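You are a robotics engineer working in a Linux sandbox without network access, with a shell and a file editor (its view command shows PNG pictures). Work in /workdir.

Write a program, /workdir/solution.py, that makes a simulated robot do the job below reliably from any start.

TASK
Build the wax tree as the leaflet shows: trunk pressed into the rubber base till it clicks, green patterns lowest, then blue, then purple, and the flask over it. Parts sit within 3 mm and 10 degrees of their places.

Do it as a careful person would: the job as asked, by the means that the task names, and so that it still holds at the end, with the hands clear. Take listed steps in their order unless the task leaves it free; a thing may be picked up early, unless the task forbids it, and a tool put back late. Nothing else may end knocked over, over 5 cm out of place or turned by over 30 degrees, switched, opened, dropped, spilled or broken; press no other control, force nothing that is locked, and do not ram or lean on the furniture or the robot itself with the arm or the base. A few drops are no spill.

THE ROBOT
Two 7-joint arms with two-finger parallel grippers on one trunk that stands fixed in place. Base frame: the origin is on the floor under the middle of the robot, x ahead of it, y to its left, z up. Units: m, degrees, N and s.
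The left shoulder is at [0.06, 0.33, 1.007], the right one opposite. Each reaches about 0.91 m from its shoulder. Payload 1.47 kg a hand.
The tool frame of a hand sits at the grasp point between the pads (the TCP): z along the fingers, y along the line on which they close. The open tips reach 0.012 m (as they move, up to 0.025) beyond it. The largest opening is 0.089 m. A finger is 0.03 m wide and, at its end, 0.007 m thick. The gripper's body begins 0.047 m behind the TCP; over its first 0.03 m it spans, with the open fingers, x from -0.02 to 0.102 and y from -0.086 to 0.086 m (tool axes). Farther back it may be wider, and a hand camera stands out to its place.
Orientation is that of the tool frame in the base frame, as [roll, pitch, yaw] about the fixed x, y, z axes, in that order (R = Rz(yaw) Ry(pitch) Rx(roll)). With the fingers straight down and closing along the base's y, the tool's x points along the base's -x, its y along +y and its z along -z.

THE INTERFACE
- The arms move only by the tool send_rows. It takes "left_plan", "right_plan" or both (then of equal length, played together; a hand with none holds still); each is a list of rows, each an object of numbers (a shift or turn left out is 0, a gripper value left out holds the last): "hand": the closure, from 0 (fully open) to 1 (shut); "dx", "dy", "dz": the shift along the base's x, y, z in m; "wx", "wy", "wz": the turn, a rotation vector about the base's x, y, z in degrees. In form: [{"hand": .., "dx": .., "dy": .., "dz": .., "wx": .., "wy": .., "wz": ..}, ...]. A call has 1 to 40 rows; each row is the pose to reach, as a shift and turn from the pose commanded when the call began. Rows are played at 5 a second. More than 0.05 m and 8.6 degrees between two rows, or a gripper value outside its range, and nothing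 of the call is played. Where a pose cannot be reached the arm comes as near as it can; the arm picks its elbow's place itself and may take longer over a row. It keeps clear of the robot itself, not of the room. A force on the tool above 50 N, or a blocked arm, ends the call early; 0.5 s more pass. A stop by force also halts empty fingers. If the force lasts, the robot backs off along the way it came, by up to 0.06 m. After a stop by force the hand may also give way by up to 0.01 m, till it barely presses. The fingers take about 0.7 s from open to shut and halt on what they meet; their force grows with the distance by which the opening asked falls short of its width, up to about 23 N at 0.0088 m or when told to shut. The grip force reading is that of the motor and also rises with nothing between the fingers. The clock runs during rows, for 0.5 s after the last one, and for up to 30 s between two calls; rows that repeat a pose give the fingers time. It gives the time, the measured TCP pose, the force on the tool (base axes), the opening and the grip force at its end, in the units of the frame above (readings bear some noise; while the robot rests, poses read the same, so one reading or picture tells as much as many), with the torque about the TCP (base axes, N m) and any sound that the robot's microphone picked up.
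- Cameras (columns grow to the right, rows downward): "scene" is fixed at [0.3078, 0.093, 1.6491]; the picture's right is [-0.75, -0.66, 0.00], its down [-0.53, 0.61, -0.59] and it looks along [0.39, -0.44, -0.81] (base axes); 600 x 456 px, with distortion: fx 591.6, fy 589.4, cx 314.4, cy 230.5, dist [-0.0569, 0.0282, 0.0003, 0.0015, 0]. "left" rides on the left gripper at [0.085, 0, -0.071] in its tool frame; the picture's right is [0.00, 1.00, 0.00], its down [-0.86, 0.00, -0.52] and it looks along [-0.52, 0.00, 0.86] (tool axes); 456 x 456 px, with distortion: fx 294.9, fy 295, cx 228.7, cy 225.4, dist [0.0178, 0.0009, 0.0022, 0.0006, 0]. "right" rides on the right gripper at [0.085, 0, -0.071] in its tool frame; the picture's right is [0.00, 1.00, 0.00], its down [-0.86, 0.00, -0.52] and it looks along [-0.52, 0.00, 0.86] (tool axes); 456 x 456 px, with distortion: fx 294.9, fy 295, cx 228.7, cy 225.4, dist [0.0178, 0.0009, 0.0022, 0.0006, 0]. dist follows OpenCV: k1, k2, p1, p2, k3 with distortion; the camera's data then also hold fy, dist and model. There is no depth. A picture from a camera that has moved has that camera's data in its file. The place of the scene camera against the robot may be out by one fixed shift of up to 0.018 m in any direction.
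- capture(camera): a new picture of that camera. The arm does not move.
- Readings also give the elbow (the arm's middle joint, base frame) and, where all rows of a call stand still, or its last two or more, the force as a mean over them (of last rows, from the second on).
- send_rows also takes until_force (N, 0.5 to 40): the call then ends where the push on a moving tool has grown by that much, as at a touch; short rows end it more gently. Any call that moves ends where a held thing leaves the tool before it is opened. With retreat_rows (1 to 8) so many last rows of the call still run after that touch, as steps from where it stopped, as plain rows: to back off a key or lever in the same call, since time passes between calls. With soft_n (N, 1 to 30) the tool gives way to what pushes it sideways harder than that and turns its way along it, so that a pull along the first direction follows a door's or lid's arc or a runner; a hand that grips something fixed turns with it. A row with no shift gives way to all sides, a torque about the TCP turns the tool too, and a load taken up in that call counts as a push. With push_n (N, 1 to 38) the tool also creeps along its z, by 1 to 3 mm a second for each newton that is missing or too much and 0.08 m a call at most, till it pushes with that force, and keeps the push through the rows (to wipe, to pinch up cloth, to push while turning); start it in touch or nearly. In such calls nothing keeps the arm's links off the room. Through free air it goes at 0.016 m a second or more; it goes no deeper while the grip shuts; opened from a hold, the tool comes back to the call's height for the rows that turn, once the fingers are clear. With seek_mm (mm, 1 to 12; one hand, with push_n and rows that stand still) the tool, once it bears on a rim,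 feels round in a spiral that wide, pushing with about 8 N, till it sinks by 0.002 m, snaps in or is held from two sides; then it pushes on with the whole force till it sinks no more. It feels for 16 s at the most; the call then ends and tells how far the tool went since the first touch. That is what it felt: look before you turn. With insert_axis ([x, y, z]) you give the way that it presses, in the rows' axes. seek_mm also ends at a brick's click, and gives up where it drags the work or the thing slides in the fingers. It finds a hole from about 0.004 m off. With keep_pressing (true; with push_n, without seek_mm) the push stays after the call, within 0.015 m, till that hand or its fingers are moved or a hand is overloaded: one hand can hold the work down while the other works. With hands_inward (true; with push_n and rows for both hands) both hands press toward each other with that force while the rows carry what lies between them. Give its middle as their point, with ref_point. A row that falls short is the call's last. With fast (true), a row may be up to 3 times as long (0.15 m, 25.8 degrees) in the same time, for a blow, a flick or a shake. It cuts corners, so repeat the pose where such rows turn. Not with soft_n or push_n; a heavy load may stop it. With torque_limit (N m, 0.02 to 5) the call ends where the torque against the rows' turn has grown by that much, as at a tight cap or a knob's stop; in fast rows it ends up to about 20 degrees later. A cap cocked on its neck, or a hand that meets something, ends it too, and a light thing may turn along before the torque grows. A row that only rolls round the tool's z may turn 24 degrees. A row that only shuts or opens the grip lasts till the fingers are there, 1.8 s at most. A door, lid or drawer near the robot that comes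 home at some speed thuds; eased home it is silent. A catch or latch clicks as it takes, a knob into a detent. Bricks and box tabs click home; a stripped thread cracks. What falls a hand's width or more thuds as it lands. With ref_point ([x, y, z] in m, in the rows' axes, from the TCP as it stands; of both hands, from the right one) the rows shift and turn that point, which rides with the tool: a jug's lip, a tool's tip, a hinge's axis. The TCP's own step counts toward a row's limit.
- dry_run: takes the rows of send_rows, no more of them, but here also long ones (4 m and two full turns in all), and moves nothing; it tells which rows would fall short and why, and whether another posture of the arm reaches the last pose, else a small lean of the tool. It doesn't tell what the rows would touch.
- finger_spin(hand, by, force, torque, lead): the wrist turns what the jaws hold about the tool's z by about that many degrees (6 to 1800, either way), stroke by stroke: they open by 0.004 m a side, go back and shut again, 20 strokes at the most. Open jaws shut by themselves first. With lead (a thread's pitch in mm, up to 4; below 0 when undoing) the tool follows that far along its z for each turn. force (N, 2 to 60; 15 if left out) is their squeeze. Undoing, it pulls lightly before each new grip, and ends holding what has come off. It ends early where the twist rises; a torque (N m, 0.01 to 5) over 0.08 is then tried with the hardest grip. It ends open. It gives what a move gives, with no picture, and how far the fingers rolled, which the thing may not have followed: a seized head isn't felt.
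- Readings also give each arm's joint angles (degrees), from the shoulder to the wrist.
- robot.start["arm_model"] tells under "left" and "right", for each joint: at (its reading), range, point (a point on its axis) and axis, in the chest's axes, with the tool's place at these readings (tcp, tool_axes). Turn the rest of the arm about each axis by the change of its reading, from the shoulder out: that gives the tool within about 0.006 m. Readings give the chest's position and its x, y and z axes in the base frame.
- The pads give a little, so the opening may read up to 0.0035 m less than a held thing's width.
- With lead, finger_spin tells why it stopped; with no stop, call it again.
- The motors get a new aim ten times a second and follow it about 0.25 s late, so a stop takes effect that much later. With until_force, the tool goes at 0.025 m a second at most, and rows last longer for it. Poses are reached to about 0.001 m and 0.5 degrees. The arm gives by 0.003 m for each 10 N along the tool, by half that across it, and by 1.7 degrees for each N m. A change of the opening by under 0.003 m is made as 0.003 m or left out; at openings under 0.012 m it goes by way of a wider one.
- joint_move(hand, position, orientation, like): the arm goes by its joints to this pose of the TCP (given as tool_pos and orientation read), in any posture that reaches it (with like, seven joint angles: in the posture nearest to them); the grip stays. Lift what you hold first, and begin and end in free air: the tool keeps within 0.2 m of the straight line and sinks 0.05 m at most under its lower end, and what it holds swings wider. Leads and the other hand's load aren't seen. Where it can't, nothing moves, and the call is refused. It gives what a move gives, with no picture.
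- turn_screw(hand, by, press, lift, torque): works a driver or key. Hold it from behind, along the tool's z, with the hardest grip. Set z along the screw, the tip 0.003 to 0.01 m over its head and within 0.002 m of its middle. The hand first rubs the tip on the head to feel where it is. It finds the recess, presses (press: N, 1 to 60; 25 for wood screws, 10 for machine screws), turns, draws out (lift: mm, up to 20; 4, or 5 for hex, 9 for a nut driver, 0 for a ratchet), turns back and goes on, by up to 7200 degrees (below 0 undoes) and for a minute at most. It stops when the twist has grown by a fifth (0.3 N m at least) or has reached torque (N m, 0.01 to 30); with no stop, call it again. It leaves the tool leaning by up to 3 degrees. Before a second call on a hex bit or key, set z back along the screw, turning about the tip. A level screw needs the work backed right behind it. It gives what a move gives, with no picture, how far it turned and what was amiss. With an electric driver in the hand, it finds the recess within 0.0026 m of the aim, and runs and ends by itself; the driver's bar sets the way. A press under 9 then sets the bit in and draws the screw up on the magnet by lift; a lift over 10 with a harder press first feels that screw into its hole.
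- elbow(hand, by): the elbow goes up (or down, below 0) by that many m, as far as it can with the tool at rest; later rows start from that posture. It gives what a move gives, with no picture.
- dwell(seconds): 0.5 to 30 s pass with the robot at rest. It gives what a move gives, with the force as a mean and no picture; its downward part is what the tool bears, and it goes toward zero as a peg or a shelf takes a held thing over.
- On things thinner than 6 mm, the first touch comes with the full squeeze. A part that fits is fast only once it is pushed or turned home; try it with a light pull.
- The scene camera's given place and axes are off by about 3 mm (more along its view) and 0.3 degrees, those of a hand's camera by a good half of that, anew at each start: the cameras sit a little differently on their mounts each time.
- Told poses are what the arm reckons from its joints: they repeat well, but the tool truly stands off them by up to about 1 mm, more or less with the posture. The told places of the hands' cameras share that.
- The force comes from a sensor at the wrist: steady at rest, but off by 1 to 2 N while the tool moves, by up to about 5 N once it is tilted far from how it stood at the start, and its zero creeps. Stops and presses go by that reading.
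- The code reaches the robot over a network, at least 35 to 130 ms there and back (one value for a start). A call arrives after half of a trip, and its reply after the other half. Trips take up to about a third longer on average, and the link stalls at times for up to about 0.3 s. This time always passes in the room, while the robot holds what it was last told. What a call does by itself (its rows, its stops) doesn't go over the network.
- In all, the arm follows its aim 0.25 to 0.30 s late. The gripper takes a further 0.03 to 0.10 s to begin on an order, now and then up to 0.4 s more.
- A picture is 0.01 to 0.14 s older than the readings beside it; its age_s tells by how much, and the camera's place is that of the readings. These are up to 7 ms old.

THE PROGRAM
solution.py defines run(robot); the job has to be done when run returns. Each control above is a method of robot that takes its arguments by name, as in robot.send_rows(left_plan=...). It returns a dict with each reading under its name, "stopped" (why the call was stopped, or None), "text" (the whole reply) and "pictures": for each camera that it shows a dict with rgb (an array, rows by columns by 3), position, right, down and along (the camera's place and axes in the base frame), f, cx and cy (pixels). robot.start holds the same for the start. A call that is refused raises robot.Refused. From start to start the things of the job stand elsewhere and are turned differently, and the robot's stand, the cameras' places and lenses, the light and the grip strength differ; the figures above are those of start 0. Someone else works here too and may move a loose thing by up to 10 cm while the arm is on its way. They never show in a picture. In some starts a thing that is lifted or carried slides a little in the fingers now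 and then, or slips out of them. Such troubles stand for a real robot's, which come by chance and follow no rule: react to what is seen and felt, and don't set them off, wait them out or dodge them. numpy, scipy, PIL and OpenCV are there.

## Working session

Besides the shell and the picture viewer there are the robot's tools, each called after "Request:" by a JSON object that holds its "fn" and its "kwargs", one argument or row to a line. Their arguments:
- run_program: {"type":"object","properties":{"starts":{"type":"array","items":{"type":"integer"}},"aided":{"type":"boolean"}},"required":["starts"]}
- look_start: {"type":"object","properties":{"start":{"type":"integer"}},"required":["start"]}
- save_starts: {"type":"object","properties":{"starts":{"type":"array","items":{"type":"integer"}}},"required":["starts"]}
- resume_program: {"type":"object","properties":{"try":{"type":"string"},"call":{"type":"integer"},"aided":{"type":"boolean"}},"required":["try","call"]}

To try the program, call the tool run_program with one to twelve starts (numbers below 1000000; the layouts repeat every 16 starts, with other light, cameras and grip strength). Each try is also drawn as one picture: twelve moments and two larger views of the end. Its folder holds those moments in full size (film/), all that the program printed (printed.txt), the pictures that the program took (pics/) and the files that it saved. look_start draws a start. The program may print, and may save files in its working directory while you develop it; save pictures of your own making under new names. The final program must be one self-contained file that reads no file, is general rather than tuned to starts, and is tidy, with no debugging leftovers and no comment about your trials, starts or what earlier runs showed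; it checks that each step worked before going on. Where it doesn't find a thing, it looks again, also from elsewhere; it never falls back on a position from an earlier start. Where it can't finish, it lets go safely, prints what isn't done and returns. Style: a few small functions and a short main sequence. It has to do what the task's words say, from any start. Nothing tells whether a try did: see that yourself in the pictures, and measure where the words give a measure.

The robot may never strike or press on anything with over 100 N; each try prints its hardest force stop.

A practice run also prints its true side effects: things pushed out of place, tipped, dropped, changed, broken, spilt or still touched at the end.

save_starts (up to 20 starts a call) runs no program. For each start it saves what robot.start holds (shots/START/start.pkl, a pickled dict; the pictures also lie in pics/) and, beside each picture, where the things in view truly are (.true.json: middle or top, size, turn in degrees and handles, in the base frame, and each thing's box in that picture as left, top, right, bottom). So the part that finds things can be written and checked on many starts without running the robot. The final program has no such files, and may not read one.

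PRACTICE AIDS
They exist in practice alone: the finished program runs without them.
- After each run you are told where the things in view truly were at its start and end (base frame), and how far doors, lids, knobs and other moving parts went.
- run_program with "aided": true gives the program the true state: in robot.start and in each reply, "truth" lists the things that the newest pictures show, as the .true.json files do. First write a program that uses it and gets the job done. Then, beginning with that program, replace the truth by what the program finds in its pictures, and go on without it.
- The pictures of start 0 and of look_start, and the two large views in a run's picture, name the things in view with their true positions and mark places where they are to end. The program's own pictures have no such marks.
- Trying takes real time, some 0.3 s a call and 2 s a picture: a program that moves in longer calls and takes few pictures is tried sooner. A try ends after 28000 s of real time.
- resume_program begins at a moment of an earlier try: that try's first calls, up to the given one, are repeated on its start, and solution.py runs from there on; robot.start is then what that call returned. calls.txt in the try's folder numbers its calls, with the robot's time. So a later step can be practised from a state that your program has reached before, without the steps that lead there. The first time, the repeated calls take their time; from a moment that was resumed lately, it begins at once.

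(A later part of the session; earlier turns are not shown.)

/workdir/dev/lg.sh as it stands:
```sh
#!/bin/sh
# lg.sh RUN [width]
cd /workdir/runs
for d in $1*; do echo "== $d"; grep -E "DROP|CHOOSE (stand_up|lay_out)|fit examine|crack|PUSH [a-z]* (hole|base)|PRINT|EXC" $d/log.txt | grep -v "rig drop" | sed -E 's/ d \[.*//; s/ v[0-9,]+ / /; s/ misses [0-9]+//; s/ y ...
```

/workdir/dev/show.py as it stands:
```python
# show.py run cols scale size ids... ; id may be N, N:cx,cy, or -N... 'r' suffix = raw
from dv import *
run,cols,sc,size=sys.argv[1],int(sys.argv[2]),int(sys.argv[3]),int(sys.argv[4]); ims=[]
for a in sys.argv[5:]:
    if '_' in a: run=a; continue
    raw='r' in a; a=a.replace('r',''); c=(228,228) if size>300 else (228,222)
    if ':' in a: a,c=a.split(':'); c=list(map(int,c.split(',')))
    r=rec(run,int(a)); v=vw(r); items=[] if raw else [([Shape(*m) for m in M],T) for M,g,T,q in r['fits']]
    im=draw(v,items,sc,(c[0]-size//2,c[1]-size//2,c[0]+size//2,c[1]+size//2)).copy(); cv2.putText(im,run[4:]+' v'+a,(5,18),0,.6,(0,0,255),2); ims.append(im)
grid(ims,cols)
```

```bash
cd /workdir/dev; ./lg.sh 015_start0 95 | head -48; ./lg.sh 015_start2 95 | head -14; ./lg.sh 015_start3 95 | head -26;  ./lg.sh 015_start4 95 | head -14
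```

```text
== 015_start0
c27 PUSH trunk base nudge [0. 0.] felt [0.3 0.1 2. ]
c58 DROP green pattern [ 622. -359. 925.]
c72 EX green q 0.87 at [ 657.4 -277.4 758.1] head -83 tilt 1.2 ax 0.01
c90 PUSH green base nudge [0. 0.] felt [-0.5 0.2 -3.4]
c110 DROP blue pattern [ 664. -339. 925.]
c124 EX blue q 0.92 at [ 636.7 -279.8 743.5] head -109 tilt 81.9 ax 0.99
c129 stand_up yaw -84 lean 30 open 31 reach 142 room -4.5 (205, 30)
c137 Setback: the fingers didn't get the blue pattern
c152 EX blue q 0.97 at [ 636.8 -280. 743.9] head -109 tilt 82.8 ax 0.99
c157 stand_up yaw 46 lean 0 open 31 reach 148 room -4.3 (-25, 0)
c178 lay_out yaw -44 lean -8 open 29 reach 115 room 17.2 
c199 EX blue q 0.97 at [ 622.3 -514.8 744.4] head 159 tilt 85.0 ax 1.00
c204 stand_up yaw -21 lean 62 open 31 reach 302 room 18.5 (0, 62)
c229 stand_up yaw 53 lean -24 open 29 reach 7 room 5.9 
c237 PUSH blue hole nudge [0. 0.] felt [-0.7 0.5 11.8]
c242 PUSH blue hole nudge [0. 0.] felt [-0.7 0.3 9. ]
c247 PUSH blue hole nudge [0. 1.] felt [-0.8 1.1 8.6]
c252 PUSH blue hole nudge [ 0. -1.] felt [-0.6 -0.7 10. ]
c257 PUSH blue hole nudge [1. 0.] felt [ 0.2 -0.1 6.7]
c262 PUSH blue hole nudge [-1. 0.] felt [-2. 0.6 7.9]
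c267 PUSH blue hole nudge [1.4 1.4] felt [ 0.9 1.8 10.5]
c272 Setback: a part slipped out of the fingers
c293 EX blue q 0.92 at [ 642.3 -136.4 760.2] head -132 tilt 84.3 ax 0.99
c298 stand_up yaw 23 lean 25 open 31 reach 228 room 2.3 (-25, 25)
c331 lay_out yaw -23 lean 24 open 28 reach 303 room 20.4 
c352 EX blue q 0.93 at [ 592.4 -314.6 744.9] head 175 tilt 86.3 ax 1.00
c357 stand_up yaw -5 lean 62 open 31 reach 357 room 9.3 (0, 62)
c382 lay_out yaw -19 lean 54 open 29 reach 305 room 25.4 
c403 EX blue q 0.95 at [ 623.2 -512. 745. ] head 161 tilt 85.6 ax 1.00
c408 stand_up yaw -19 lean 62 open 31 reach 302 room 18.4 (0, 62)
c433 lay_out yaw 2 lean 56 open 29 reach 360 room 13.8 
c454 EX blue q 0.95 at [ 589.3 -308.3 744.5] head -177 tilt 85.7 ax 0.99
c459 stand_up yaw 3 lean 62 open 31 reach 355 room 9.2 (0, 62)
c484 lay_out yaw -18 lean 58 open 29 reach 304 room 22.0 
c505 EX blue q 0.93 at [ 622.6 -511.4 744.6] head 161 tilt 84.8 ax 1.00
c510 stand_up yaw -19 lean 62 open 31 reach 302 room 18.0 (0, 62)
c535 lay_out yaw 2 lean 56 open 29 reach 359 room 13.8 
c556 EX blue q 0.95 at [ 589.7 -309.4 744.8] head -177 tilt 85.2 ax 1.00
c561 stand_up yaw 3 lean 62 open 31 reach 355 room 9.6 (0, 62)
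c582 lay_out yaw -18 lean 58 open 29 reach 306 room 23.1 
c583 Setback: a part slipped out of the fingers
c604 EX blue q 0.93 at [ 590. -309.7 744.1] head -178 tilt 83.9 ax 0.99
c609 stand_up yaw 2 lean 62 open 31 reach 354 room 9.5 (0, 62)
c634 lay_out yaw -18 lean 58 open 29 reach 306 room 23.3 
c655 EX blue q 0.96 at [ 620.8 -511.6 744. ] head 161 tilt 84.6 ax 0.99
c660 stand_up yaw -19 lean 62 open 31 reach 304 room 18.6 (0, 62)
c685 lay_out yaw 3 lean 56 open 29 reach 361 room 13.8 
== 015_start2
c27 PUSH trunk base nudge [0. 0.] felt [0.6 0.5 2.6]
c58 DROP green pattern [ 649. -277. 925.]
c72 EX green q 0.95 at [ 641.1 -364.1 744.7] head 129 tilt 89.6 ax 1.00
c77 stand_up yaw -51 lean 62 open 31 reach 252 room 3.6 (0, 62)
c96 stand_up yaw -3 lean -26 open 29 reach 74 room 4.7 
c104 PUSH green hole nudge [0. 0.] felt [ 0.1 -0.1 10.7]
c109 Setback: a part slipped out of the fingers
c128 EX green q 0.86 at [ 687.7 -366.6 750.7] head 179 tilt 65.6 ax 0.91
c133 stand_up yaw 24 lean 62 open 31 reach 268 room -2.7 (25, 62)
c169 Setback: the fingers didn't get the green pattern
c184 EX green q 0.86 at [ 691.4 -366.5 752.4] head 179 tilt 73.9 ax 0.96
c189 stand_up yaw -1 lean 62 open 31 reach 270 room -2.9 (0, 62)
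c224 Setback: the fingers didn't get the green pattern
== 015_start3
c27 PUSH trunk base nudge [0. 0.] felt [-0.3 0.4 1.8]
c57 DROP green pattern [ 592. -210. 925.]
c71 EX green q 0.98 at [ 512.7 -173.2 743. ] head -12 tilt 88.4 ax 1.00
c76 stand_up yaw -12 lean 55 open 31 reach 358 room 6.9 (180, 55)
c104 lay_out yaw -51 lean 62 open 29 reach 316 room 5.0 
c125 EX green q 0.99 at [ 534.6 -310.1 742.7] head -51 tilt 87.7 ax 1.00
c130 stand_up yaw 129 lean 0 open 31 reach 228 room 22.4 (0, 0)
c155 lay_out yaw -65 lean -8 open 29 reach 199 room 12.8 
c181 EX green q 0.99 at [ 558.5 -434.2 742.9] head 115 tilt 90.1 ax 0.98
c186 stand_up yaw -65 lean 62 open 31 reach 295 room 3.1 (0, 62)
c211 stand_up yaw 21 lean -28 open 29 reach 20 room 5.2 
c216 Setback: the green pattern sits badly in the fingers
c241 EX green q 0.99 at [ 559.1 -434.2 743.2] head 115 tilt 89.5 ax 0.99
c246 stand_up yaw -65 lean 62 open 31 reach 295 room 3.7 (0, 62)
c272 stand_up yaw 16 lean -27 open 29 reach 22 room 4.9 
c280 PUSH green hole nudge [0. 0.] felt [ 0.2 -2.8 3.6]
c297 EX green q 0.82 at [ 583.2 -157.1 746.6] head 57 tilt 6.4 ax 0.08
c314 PUSH green base nudge [0. 0.] felt [ 0. -0.4 -0.9]
c334 DROP blue pattern [ 656. -319. 925.]
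c348 EX blue q 0.97 at [ 644.3 -261.2 757. ] head -39 tilt 106.1 ax 0.60
c353 stand_up yaw 116 lean 0 open 31 reach 113 room -4.7 (-25, 0)
c361 Setback: the fingers didn't get the blue pattern
c376 EX blue q 0.96 at [ 643.8 -261.2 757.5] head -38 tilt 106.4 ax 0.60
c381 stand_up yaw -38 lean 55 open 31 reach 232 room -4.0 (180, 55)
c389 Setback: the fingers didn't get the blue pattern
== 015_start4
c27 PUSH trunk base nudge [0. 0.] felt [-0.4 -0.2 1.1]
c58 DROP green pattern [ 601. -236. 926.]
c72 EX green q 0.97 at [ 554.7 -276.8 742.5] head 60 tilt 68.9 ax 0.00
c77 stand_up yaw -120 lean 0 open 31 reach 206 room 10.5 (0, 0)
c85 lay_out yaw -12 lean 12 open 16 reach 259 room 5.2 
c108 EX green q 0.96 at [ 590.1 -431.9 742.6] head 168 tilt 69.6 ax 0.01
c113 stand_up yaw -12 lean 62 open 31 reach 346 room 10.5 (0, 62)
c121 stand_up yaw 18 lean -8 open 16 reach 116 room 10.0 
c126 Setback: the green pattern sits badly in the fingers
c149 EX green q 0.98 at [ 591.1 -431.2 742.3] head 167 tilt 69.4 ax 0.01
c154 stand_up yaw -13 lean 62 open 31 reach 346 room 10.2 (0, 62)
c162 stand_up yaw 21 lean -8 open 16 reach 118 room 9.3 
c167 Setback: the green pattern sits badly in the fingers
```

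```bash
cd /workdir/dev && grep -E "^c(11[7-9]|12[0-6]) " ../runs/015_start4/log.txt | cut -c1-170; grep -E "^c(72|7[6-9]|8[0-9]|90) fit" ../runs/015_start0/log.txt | cut -c1-150;  grep -E "^c(8[01]|9[6-9]|10[0-9]) " ../runs/015_start2/log.txt | cut -c1-150
```

```text
c117 fit track v23,24,25,28 green q 0.71 at [ 589.9 -432.2 742.8] yaw 169.1 head 168 tilt 69.9 ax 0.01 d [-0.1 0.3 0.2 -0.1 0.3 0. ]
c118 mv take [ 554.7 -424.5 808. ] yaw -12 lean 62   off [ 0.4 0.3 -0.4] f [ 0. -0.1 1.1] w 0.0303 0.0 [-48 49 41 149 9 -73 -32]
c119 mv take [ 554.7 -424.5 768. ] yaw -12 lean 62 5  off [-0.1 0. 0.2] f [ 0. -0.3 0.9] w 0.0303 0.1 [-46 58 37 145 5 -77 -34]
c121 mv take [ 554.7 -424.5 818. ] yaw -12 lean 62   off [ 0. 0.5 -0.2] f [ 0. -0.3 0.6] w 0.0082 27.7 [-50 47 44 150 11 -72 -32]
c121 CHOOSE stand_up yaw 18 lean -8 open 16 reach 116 room 10.0 misses 0 
c122 mv rise [ 554.7 -424.5 924.2] yaw -12 lean 62   off [ 0.1 -0.1 -0.1] f [ 0.1 -0.4 0.8] w 0.0082 28.6 [-64 17 60 157 18 -51 -21]
c123 mv fly [ 594.5 -151. 924.2] yaw 18 lean -8   off [-0.1 0.7 -0.6] f [-0.2 0.1 0.1] w 0.0082 28.2 [-125 -36 130 86 26 79 -16]
c124 fit track v29 black q 1.00 at [ 583.1 -154.4 746. ] yaw -161.3 head 0 tilt 0.0 ax 0.00 d [ 0.5 -0.4 0. 0. 0. -0. ]
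c125 mv lower [ 593.9 -150.8 818.7] yaw 18 lean -8 6  off [-0.3 0.2 0.2] f [-0.4 0.3 0.1] w 0.0082 27.8 [-126 -43 134 94 31 66 -19]
c126 fit held_pose v30 green q 0.00 at [ 582.9 -154.4 776.2] yaw -161.1 head 116 tilt 0.2 ax 0.00 d [ 0. 0. 0. -0. 0. 0.]
c126 fit held_pose v30 green q 0.00 at [ 578.6 -155.8 778.5] yaw -161.2 head 20 tilt 12.0 ax 0.00 d [-0. -0. 0. -0. -0. -0.]
c126 fit held_pose v30 green q 0.00 at [ 587.6 -152.8 774.9] yaw -161.0 head -162 tilt 12.0 ax 0.01 d [ 0. 0. 0. -0. -0. 0.]
c126 PRINT Setback: the green pattern sits badly in the fingers
c72 fit examine v12,13,14,15 green q 0.87 at [ 657.4 -277.4 758.1] yaw 128.1 head -83 tilt 1.2 ax 0.01 d [ 1.9 0.6 25.5 -95.9 -47.9 97.1]
c77 fit track v16 green q 0.47 at [ 662.2 -284.7 746. ] yaw 126.6 head -133 tilt 0.0 ax 0.00 d [-8.6 0.7 0. -0. -0. -1.5]
c85 fit track v17 red+black q 0.87 at [ 668.8 -398.3 753.5] yaw 6.5 head -49 tilt 0.2 ax 0.00 d [ 0.1 -1.5 0.7 0.2 0.1 -0.2]
c87 fit held_pose v18 green q 0.64 at [ 645. -378.6 800.1] yaw 141.4 head 142 tilt 47.6 ax 0.01 d [ 3.3 -0.4 0.1 -0.4 2.6 -0. ]
c87 fit held_pose v18 green q 0.42 at [ 642.2 -376.4 797.2] yaw 141.5 head 142 tilt 37.5 ax 0.01 d [ 2.4 -0.3 0.1 -0.4 4.5 0.1]
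c87 fit held_pose v18 green q 0.62 at [ 645.2 -378.8 799.8] yaw 141.5 head 142 tilt 59.1 ax 0.01 d [ 8.7 -0.3 0.3 -0.7 2.1 0.1]
c87 fit track v18 red+black q 0.88 at [ 669.1 -398.5 753.6] yaw 6.4 head -18 tilt 0.1 ax 0.00 d [ 0.3 -0.2 0.2 0. 0.1 -0.1]
c80 mv lower [ 617.4 -335. 814.8] yaw -51 lean 62 6  off [ 0.4 0.1 -0.2] f [ 0.6 -0.3 0.7] w 0.0304 0.0 [ 1 28 16 122 -98 61 144]
c81 fit track v13,14,15,18 green q 0.87 at [ 641.3 -363.8 744.3] yaw -140.4 head 130 tilt 88.2 ax 1.00 d [-0.3 -0.5 0.1 -1.4 0.4 0.1]
c96 mv take [ 617.4 -334.9 814.9] yaw -51 lean 62   off [ 0.3 -0.2 0.1] f [ 0.6 -0.1 0.3] w 0.0209 0.7 [ 1 28 16 123 -99 61 145]
c96 CHOOSE stand_up yaw -3 lean -26 open 29 reach 74 room 4.7 misses 0 
c97 mv rise [ 617.4 -334.9 923.6] yaw -51 lean 62   off [ 0.1 -0.3 -0. ] f [ 0.7 -0.4 0.4] w 0.0209 0.8 [ -1 13 18 125 -88 57 130]
c98 mv fly [ 571.1 -190.7 923.6] yaw -3 lean -26   off [ 0.3 0.6 -0.4] f [-0.5 0. 0.2] w 0.0209 1.3 [-7 40 30 72 -9 97 25]
c99 fit track v19 black q 1.00 at [ 550.8 -189.8 746. ] yaw -97.7 head 0 tilt 0.0 ax 0.00 d [ 1. -0. 0. 0. 0. 0.]
c100 mv lower [ 570.9 -191.7 814.6] yaw -3 lean -26 6  off [ 0.3 -0.1 -0.3] f [-0.5 0.2 0.1] w 0.0209 1.1 [ -8 46 29 80 -12 83 25]
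c101 fit held_pose v20 green q 0.68 at [ 549.2 -191.2 776.2] yaw -94.7 head 9 tilt 4.7 ax 0.08 d [ 1.4 -1.6 0.5 -4.5 -1.1 3. ]
c101 fit held_pose v20 green q 0.70 at [ 550.3 -191.3 777.7] yaw -100.8 head 4 tilt 12.1 ax 0.20 d [ 1.1 3.7 -0.1 0.2 -1.4 -3.4]
c101 fit held_pose v20 green q 0.48 at [ 544.3 -190.7 771.7] yaw -107.6 head 172 tilt 7.7 ax 0.13 d [ 1.9 -11.2 0.2 -4.1 -1.2 -9.9]
c101 fit track v20 black q 1.00 at [ 550.9 -189.7 746. ] yaw -97.7 head 0 tilt 0.0 ax 0.00 d [-0.2 0.1 0. 0. 0. 0. ]
c102 mv insert [ 569.6 -191.8 810.7] yaw -6 lean -22   off [-0. -0.3 -0.4] f [-0.4 -0.1 -0.1] w 0.0209 1.4 [-10 42 30 89 -11 75 27]
c103 mv insert [ 569.6 -191.8 800.7] yaw -6 lean -22 3  off [ 0.1 0.2 -0.3] f [-0.4 -0.1 0. ] w 0.0209 0.8 [-10 42 29 89 -11 74 27]
c104 mv insert [ 569.6 -191.8 781.7] yaw -6 lean -22 2 HALT off [-0.1 0.1 14.7] f [-0.5 -0.1 -0.2] w 0.0209 0.9 [-10 43 29 89 -12 73 27]
c104 PUSH green hole nudge [0. 0.] felt [ 0.1 -0.1 10.7] farther 0.000 hand [ 1.4 -1.6 0.5 -4.5 -1.1 3. ]
c105 mv insert [ 569.6 -191.8 815.7] yaw -6 lean -22   off [-0.1 0.3 0.2] f [-0.6 -0.1 -0.2] w 0.0209 0.7 [-10 41 30 88 -11 75 27]
c106 fit held_pose v21 green q 0.47 at [ 548.1 -188.1 775.7] yaw -100.0 head -155 tilt 5.2 ax 0.07 d [ 0.6 -4.5 0.2 -0.2 1.9 0.4]
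c106 fit held_pose v21 green q 0.54 at [ 551.8 -188.3 777.9] yaw -100.1 head -40 tilt 5.2 ax 0.08 d [-0.3 3.5 0. 2.9 2.3 0.8]
c106 fit held_pose v21 green q 0.21 at [ 544.2 -187.8 770.8] yaw -106.5 head -176 tilt 13.7 ax 0.22 d [ 1.4 -13.5 0.4 -3.2 1.1 -6.7]
c106 fit track v21 black q 1.00 at [ 550.5 -189.4 746. ] yaw -97.7 head 0 tilt 0.0 ax 0.00 d [-0.2 -0.4 0. 0. 0. 0. ]
c107 mv insert [ 577.3 -190.3 810.4] yaw -5 lean -26   off [ 0. -0.3 -0.1] f [-0.4 0.4 0. ] w 0.0209 1.0 [ -6 48 28 77 -13 85 26]
c108 mv insert [ 577.3 -190.3 800.4] yaw -5 lean -26 3  off [-0.1 -0.1 -0. ] f [-0.6 -0.1 0.2] w 0.0209 1.1 [ -6 48 28 78 -13 84 26]
c109 mv insert [ 577.3 -190.3 781.4] yaw -5 lean -26 2  off [ 0.8 0. 13.1] f [-0.4 -0.1 0.1] w 0.0209 0.4 [ -6 49 27 78 -13 83 26]
c109 PRINT Setback: a part slipped out of the fingers
```

```bash
cd /workdir/dev && python show.py 015_start4 4 2 170 30r:228,270 28:228,320 015_start2 20r:228,240 21r:228,240 015_start0 12 13:150,200 16:228,270 18r:228,240
```

```text
(no output)
```

View /workdir/v/m.png

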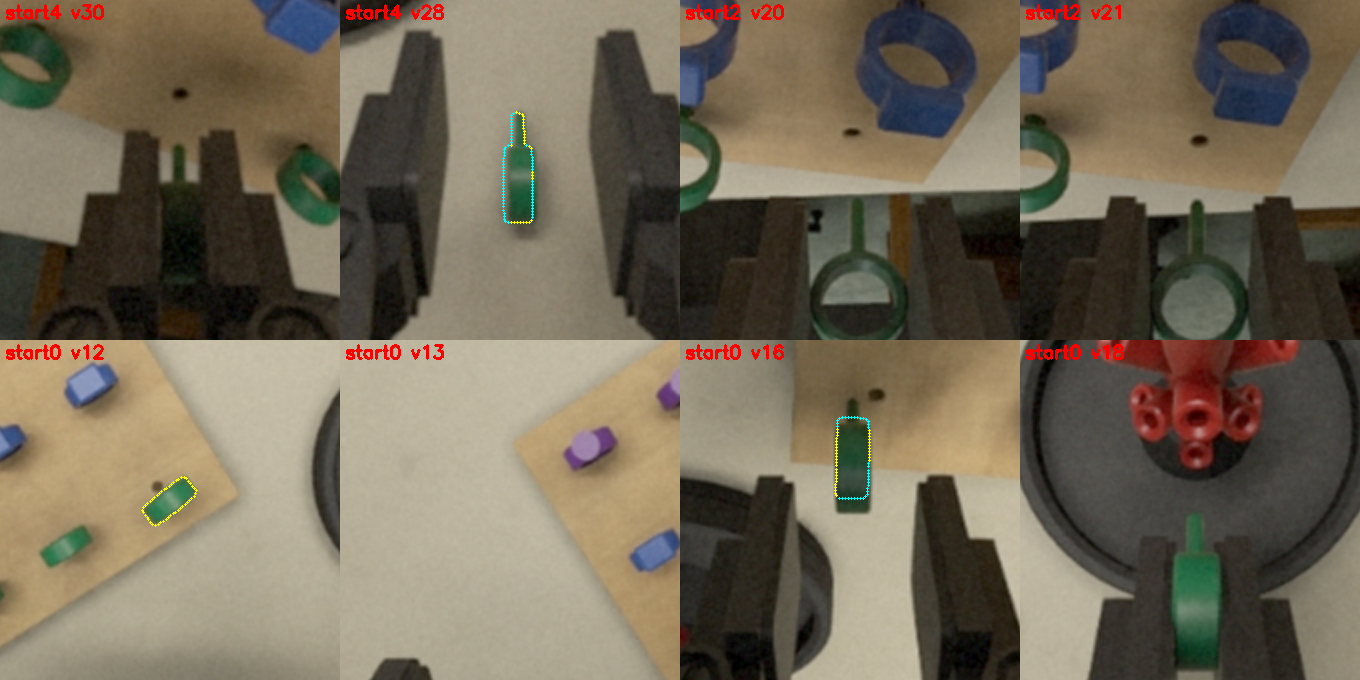

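```bash
cd /workdir/dev && for s in 1 5; do ./lg.sh 015_start$s 95 | grep -vE "lay_out|stand_up" | sed -E 's/Setback: //; s/ pattern//; s/nudge/n/' | head -44; done
```

```text
== 015_start1
c27 PUSH trunk base n [0. 0.] felt [ 0.5 -0.2 1.9]
c58 DROP green [ 618. -292. 925.]
c72 EX green q 0.78 at [ 601.7 -254.2 759.5] head -148 tilt 90.4 ax 0.97
c123 EX green q 0.00 at [ 448. -242. 760.] head 0 tilt 90.0 ax 0.00
c134 EX green q 0.80 at [ 584. -432. 743.9] head 131 tilt 89.8 ax 1.00
c162 PUSH green hole n [0. 0.] felt [-0.6 -0.4 10.9]
c167 PUSH green hole n [0. 0.] felt [-0.7 0.3 8.6]
c172 PUSH green hole n [0. 1.] felt [-0.1 0.7 10.9]
c177 PUSH green hole n [ 0. -1.] felt [ 0.3 -1. 8.5]
c179 the green sits badly in the fingers
c202 EX green q 0.79 at [ 585.6 -431.7 744.1] head 132 tilt 91.2 ax 1.00
c224 PUSH green hole n [0. 0.] felt [0.2 0.3 7.8]
c225 a part slipped out of the fingers
c246 EX green q 0.78 at [ 585.2 -353.4 745. ] head 91 tilt 92.4 ax 0.99
c281 EX green q 0.81 at [ 631.6 -478.2 743.6] head 165 tilt 90.5 ax 0.99
c309 PUSH green hole n [0. 0.] felt [-0.2 -0.7 9.7]
c314 PUSH green hole n [0. 0.] felt [-0.4 0. 9.1]
c319 PUSH green hole n [0. 1.] felt [-0.4 1. 9.5]
c324 PUSH green hole n [ 0. -1.] felt [ 0.2 -1. 8.3]
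c329 PUSH green hole n [1. 0.] felt [ 0.8 0.1 10.1]
c331 the hole is no longer where it was
c352 EX green q 0.79 at [ 630.8 -479.1 743.9] head 163 tilt 89.8 ax 1.00
c392 PUSH green hole n [0. 0.] felt [ 0.1 -0.6 7.7]
c397 PUSH green hole n [0. 0.] felt [-0.1 -0.1 9.3]
c399 the green sits badly in the fingers
c420 EX green q 0.84 at [ 625.9 -478.1 743.7] head 163 tilt 90.0 ax 0.99
c460 PUSH green hole n [0. 0.] felt [ 0.2 -0.1 9.9]
c465 PUSH green hole n [0. 0.] felt [0.2 0.4 7.8]
c470 PUSH green hole n [0. 1.] felt [-0.2 0.9 8. ]
c475 PUSH green hole n [ 0. -1.] felt [-0.2 -0.7 9.1]
c480 a part slipped out of the fingers
c501 EX green q 0.76 at [ 596.9 -257.5 760.6] head -172 tilt 88.7 ax 0.85
c554 EX green q 0.85 at [ 593. -415.8 743.7] head 171 tilt 89.4 ax 1.00
c592 PUSH green hole n [0. 0.] felt [-0.6 -0.6 8.8]
c597 PUSH green hole n [0. 0.] felt [0.6 0.2 4.1]
c614 EX green q 0.64 at [ 589.6 -260.7 747.3] head -116 tilt 6.0 ax 0.06
c631 PUSH green base n [0. 0.] felt [-0. -0.5 0.2]
c651 DROP blue [ 646. -383. 925.]
c665 EX blue q 0.84 at [ 525.7 -360.3 742.1] head -8 tilt 71.8 ax 0.01
c700 EX blue q 0.93 at [ 627.7 -467. 756.7] head -155 tilt 107.6 ax 0.01
c736 EX blue q 0.88 at [ 587. -389.1 757.5] head 174 tilt 108.6 ax 0.03
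c770 EX blue q 0.80 at [ 627.7 -478.7 757.6] head 166 tilt 108.6 ax 0.01
c804 EX blue q 0.91 at [ 586.3 -367.7 756.2] head 174 tilt 107.7 ax 0.00
== 015_start5
c27 PUSH trunk base n [0. 0.] felt [ 0.7 -0. 2. ]
c58 DROP green [ 641. -380. 925.]
c72 EX green q 0.89 at [ 674.6 -233.1 757.5] head 172 tilt 1.1 ax 0.01
c77 the green is no longer where it was
c92 EX green q 0.89 at [ 674.8 -233.4 757.1] head 156 tilt 1.4 ax 0.01
c110 PUSH green base n [0. 0.] felt [-0.1 0.1 -2.9]
c130 DROP blue [ 682. -359. 926.]
c144 EX blue q 0.99 at [ 674.9 -286.8 743.2] head -146 tilt 84.8 ax 0.99
c196 EX blue q 0.96 at [ 590. -249.8 743.5] head -172 tilt 85.9 ax 1.00
c234 PUSH blue hole n [0. 0.] felt [-0.1 0.1 9.7]
c239 PUSH blue hole n [0. 0.] felt [ 0.2 -0.6 8.4]
c244 PUSH blue hole n [0. 1.] felt [ 0.4 0.8 10.6]
c249 PUSH blue hole n [ 0. -1.] felt [-0. -1.6 8.1]
c254 a part slipped out of the fingers
c275 EX blue q 0.95 at [ 582.2 -251.9 743.4] head -174 tilt 85.7 ax 1.00
c313 PUSH blue hole n [0. 0.] felt [0. 0.5 0.1]
c330 EX blue q 0.91 at [ 677.4 -231.2 747.1] head 156 tilt 3.5 ax 0.06
c347 PUSH blue base n [0. 0.] felt [-0. -0.3 -0.1]
c367 DROP purple [ 656. -432. 926.]
c381 EX purple q 0.99 at [ 669.9 -310.2 743.3] head -22 tilt 86.9 ax 0.99
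c416 EX purple q 0.95 at [ 558.6 -270. 743.6] head -45 tilt 87.0 ax 1.00
c465 EX purple q 0.98 at [ 624.9 -595.2 743.8] head 152 tilt 87.5 ax 1.00
c503 PUSH purple hole n [0. 0.] felt [0.7 0.6 8.4]
c508 a part slipped out of the fingers
c529 EX purple q 0.89 at [ 677.4 -231.4 759.6] head 140 tilt 86.7 ax 1.00
c582 EX purple q 0.99 at [ 600.7 -290.6 743.4] head -142 tilt 86.9 ax 0.98
c620 PUSH purple hole n [0. 0.] felt [ 2.8 -2.6 16.7]
c622 the purple sits badly in the fingers
c643 EX purple q 0.99 at [ 599.6 -291. 743.5] head -142 tilt 87.2 ax 0.98
c681 PUSH purple hole n [0. 0.] felt [-0.2 -0.2 8. ]
c686 PUSH purple hole n [0. 0.] felt [ 0. -0.8 5. ]
c703 EX purple q 0.90 at [ 678.1 -231.4 759.8] head 148 tilt 87.1 ax 1.00
c760 EX purple q 0.99 at [ 601.3 -292.3 743.5] head -144 tilt 87.1 ax 0.98
c794 PUSH purple hole n [0. 0.] felt [0.3 0.4 7.7]
c798 a part slipped out of the fingers
c815 EX purple q 0.99 at [ 592.2 -367.6 743.9] head -38 tilt 87.1 ax 1.00
c854 EX purple q 0.99 at [ 554.1 -257.5 743.2] head -44 tilt 86.4 ax 1.00
c901 EX purple q 1.00 at [ 580.4 -351.6 743.1] head -144 tilt 86.8 ax 0.99
c934 a part slipped out of the fingers
c955 EX purple q 1.00 at [ 580.8 -350.6 743.6] head -144 tilt 87.1 ax 0.99
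c991 PUSH purple hole n [0. 0.] felt [ 0.1 -0.5 5.4]
c1008 EX purple q 0.92 at [ 669.8 -136. 747. ] head -81 tilt 0.3 ax 0.00
c1025 PUSH purple base n [0. 0.] felt [0.1 0.3 0.6]
```

```bash
cd /workdir/dev && ./lg.sh 015_start1 95 | grep -vE "lay_out|stand_up" | sed -E 's/Setback: //; s/ pattern//; s/nudge/n/; s/ at \[[^]]* ([0-9.]+) ?\]/ z \1/' | tail -n +45 | cut -d' ' -f1- | head -50
```

```text
c838 EX blue q 0.89 z 757.5 head 165 tilt 108.8 ax 0.01
c872 EX blue q 0.93 z 757. head 178 tilt 108.6 ax 0.02
c906 EX blue q 0.89 z 757.2 head 165 tilt 108.7 ax 0.00
c940 EX blue q 0.91 z 756.7 head 178 tilt 108.2 ax 0.02
c974 EX blue q 0.95 z 757.4 head 165 tilt 108.6 ax 0.00
c1008 EX blue q 0.92 z 757. head 177 tilt 108.2 ax 0.02
c1042 EX blue q 0.92 z 757.3 head 165 tilt 108.4 ax 0.01
c1076 EX blue q 0.91 z 757.1 head 178 tilt 107.9 ax 0.03
c1110 EX blue q 0.95 z 757.2 head 165 tilt 108.3 ax 0.01
c1144 EX blue q 0.93 z 756.8 head 175 tilt 108.1 ax 0.00
c1178 EX blue q 0.86 z 757.4 head 165 tilt 108.8 ax 0.00
c1212 EX blue q 0.89 z 741.4 head 178 tilt 70.7 ax 0.01
c1233 PUSH blue hole n [0. 0.] felt [-0.3 0.4 9.2]
c1238 PUSH blue hole n [0. 0.] felt [-0.1 -0. 9.6]
c1243 PUSH blue hole n [0. 1.] felt [0.2 0.5 9.5]
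c1248 PUSH blue hole n [ 0. -1.] felt [ 0.1 -1.2 9.4]
c1253 PUSH blue hole n [1. 0.] felt [ 1.2 0. -0.5]
c1270 EX blue q 0.74 z 746.5 head -53 tilt 6.5 ax 0.11
c1287 PUSH blue base n [0. 0.] felt [-0.4 0.2 0.2]
c1307 DROP purple [ 664. -425. 926.]
c1321 EX purple q 0.88 z 742.4 head 21 tilt 84.6 ax 0.87
c1335 a part slipped out of the fingers
c1356 EX purple q 0.90 z 742.2 head 24 tilt 85.7 ax 0.99
c1418 EX purple q 0.95 z 743.4 head -53 tilt 87.8 ax 1.00
c1470 EX purple q 0.87 z 744.5 head 145 tilt 88.1 ax 1.00
c1512 PUSH purple hole n [0. 0.] felt [ 0.4 -0.7 8.1]
c1514 the purple sits badly in the fingers
c1535 EX purple q 0.84 z 743.7 head 144 tilt 88.2 ax 0.99
c1579 PUSH purple hole n [0. 0.] felt [ 0.3 -0.5 7.1]
c1584 PUSH purple hole n [0. 0.] felt [ 0.5 -0.5 8.6]
c1589 PUSH purple hole n [0. 1.] felt [0.9 0.7 8.4]
c1594 PUSH purple hole n [ 0. -1.] felt [ 0. -0.9 8. ]
c1596 the purple sits badly in the fingers
c1617 EX purple q 0.91 z 743.2 head 143 tilt 87.7 ax 1.00
c1656 the purple sits badly in the fingers
c1677 EX purple q 0.86 z 743.2 head 143 tilt 87.6 ax 1.00
c1703 PUSH purple hole n [0. 0.] felt [-0.3 0. 6.9]
c1708 PUSH purple hole n [0. 0.] felt [ 0.5 -0. 4.2]
c1725 EX purple q 0.72 z 746.9 head 36 tilt 6.8 ax 0.10
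c1743 PUSH purple base n [0. 0.] felt [0.1 0.3 1.2]
c1745 The wax tree is built.
c1745 pics 397 setbacks 12 real s 3152
```

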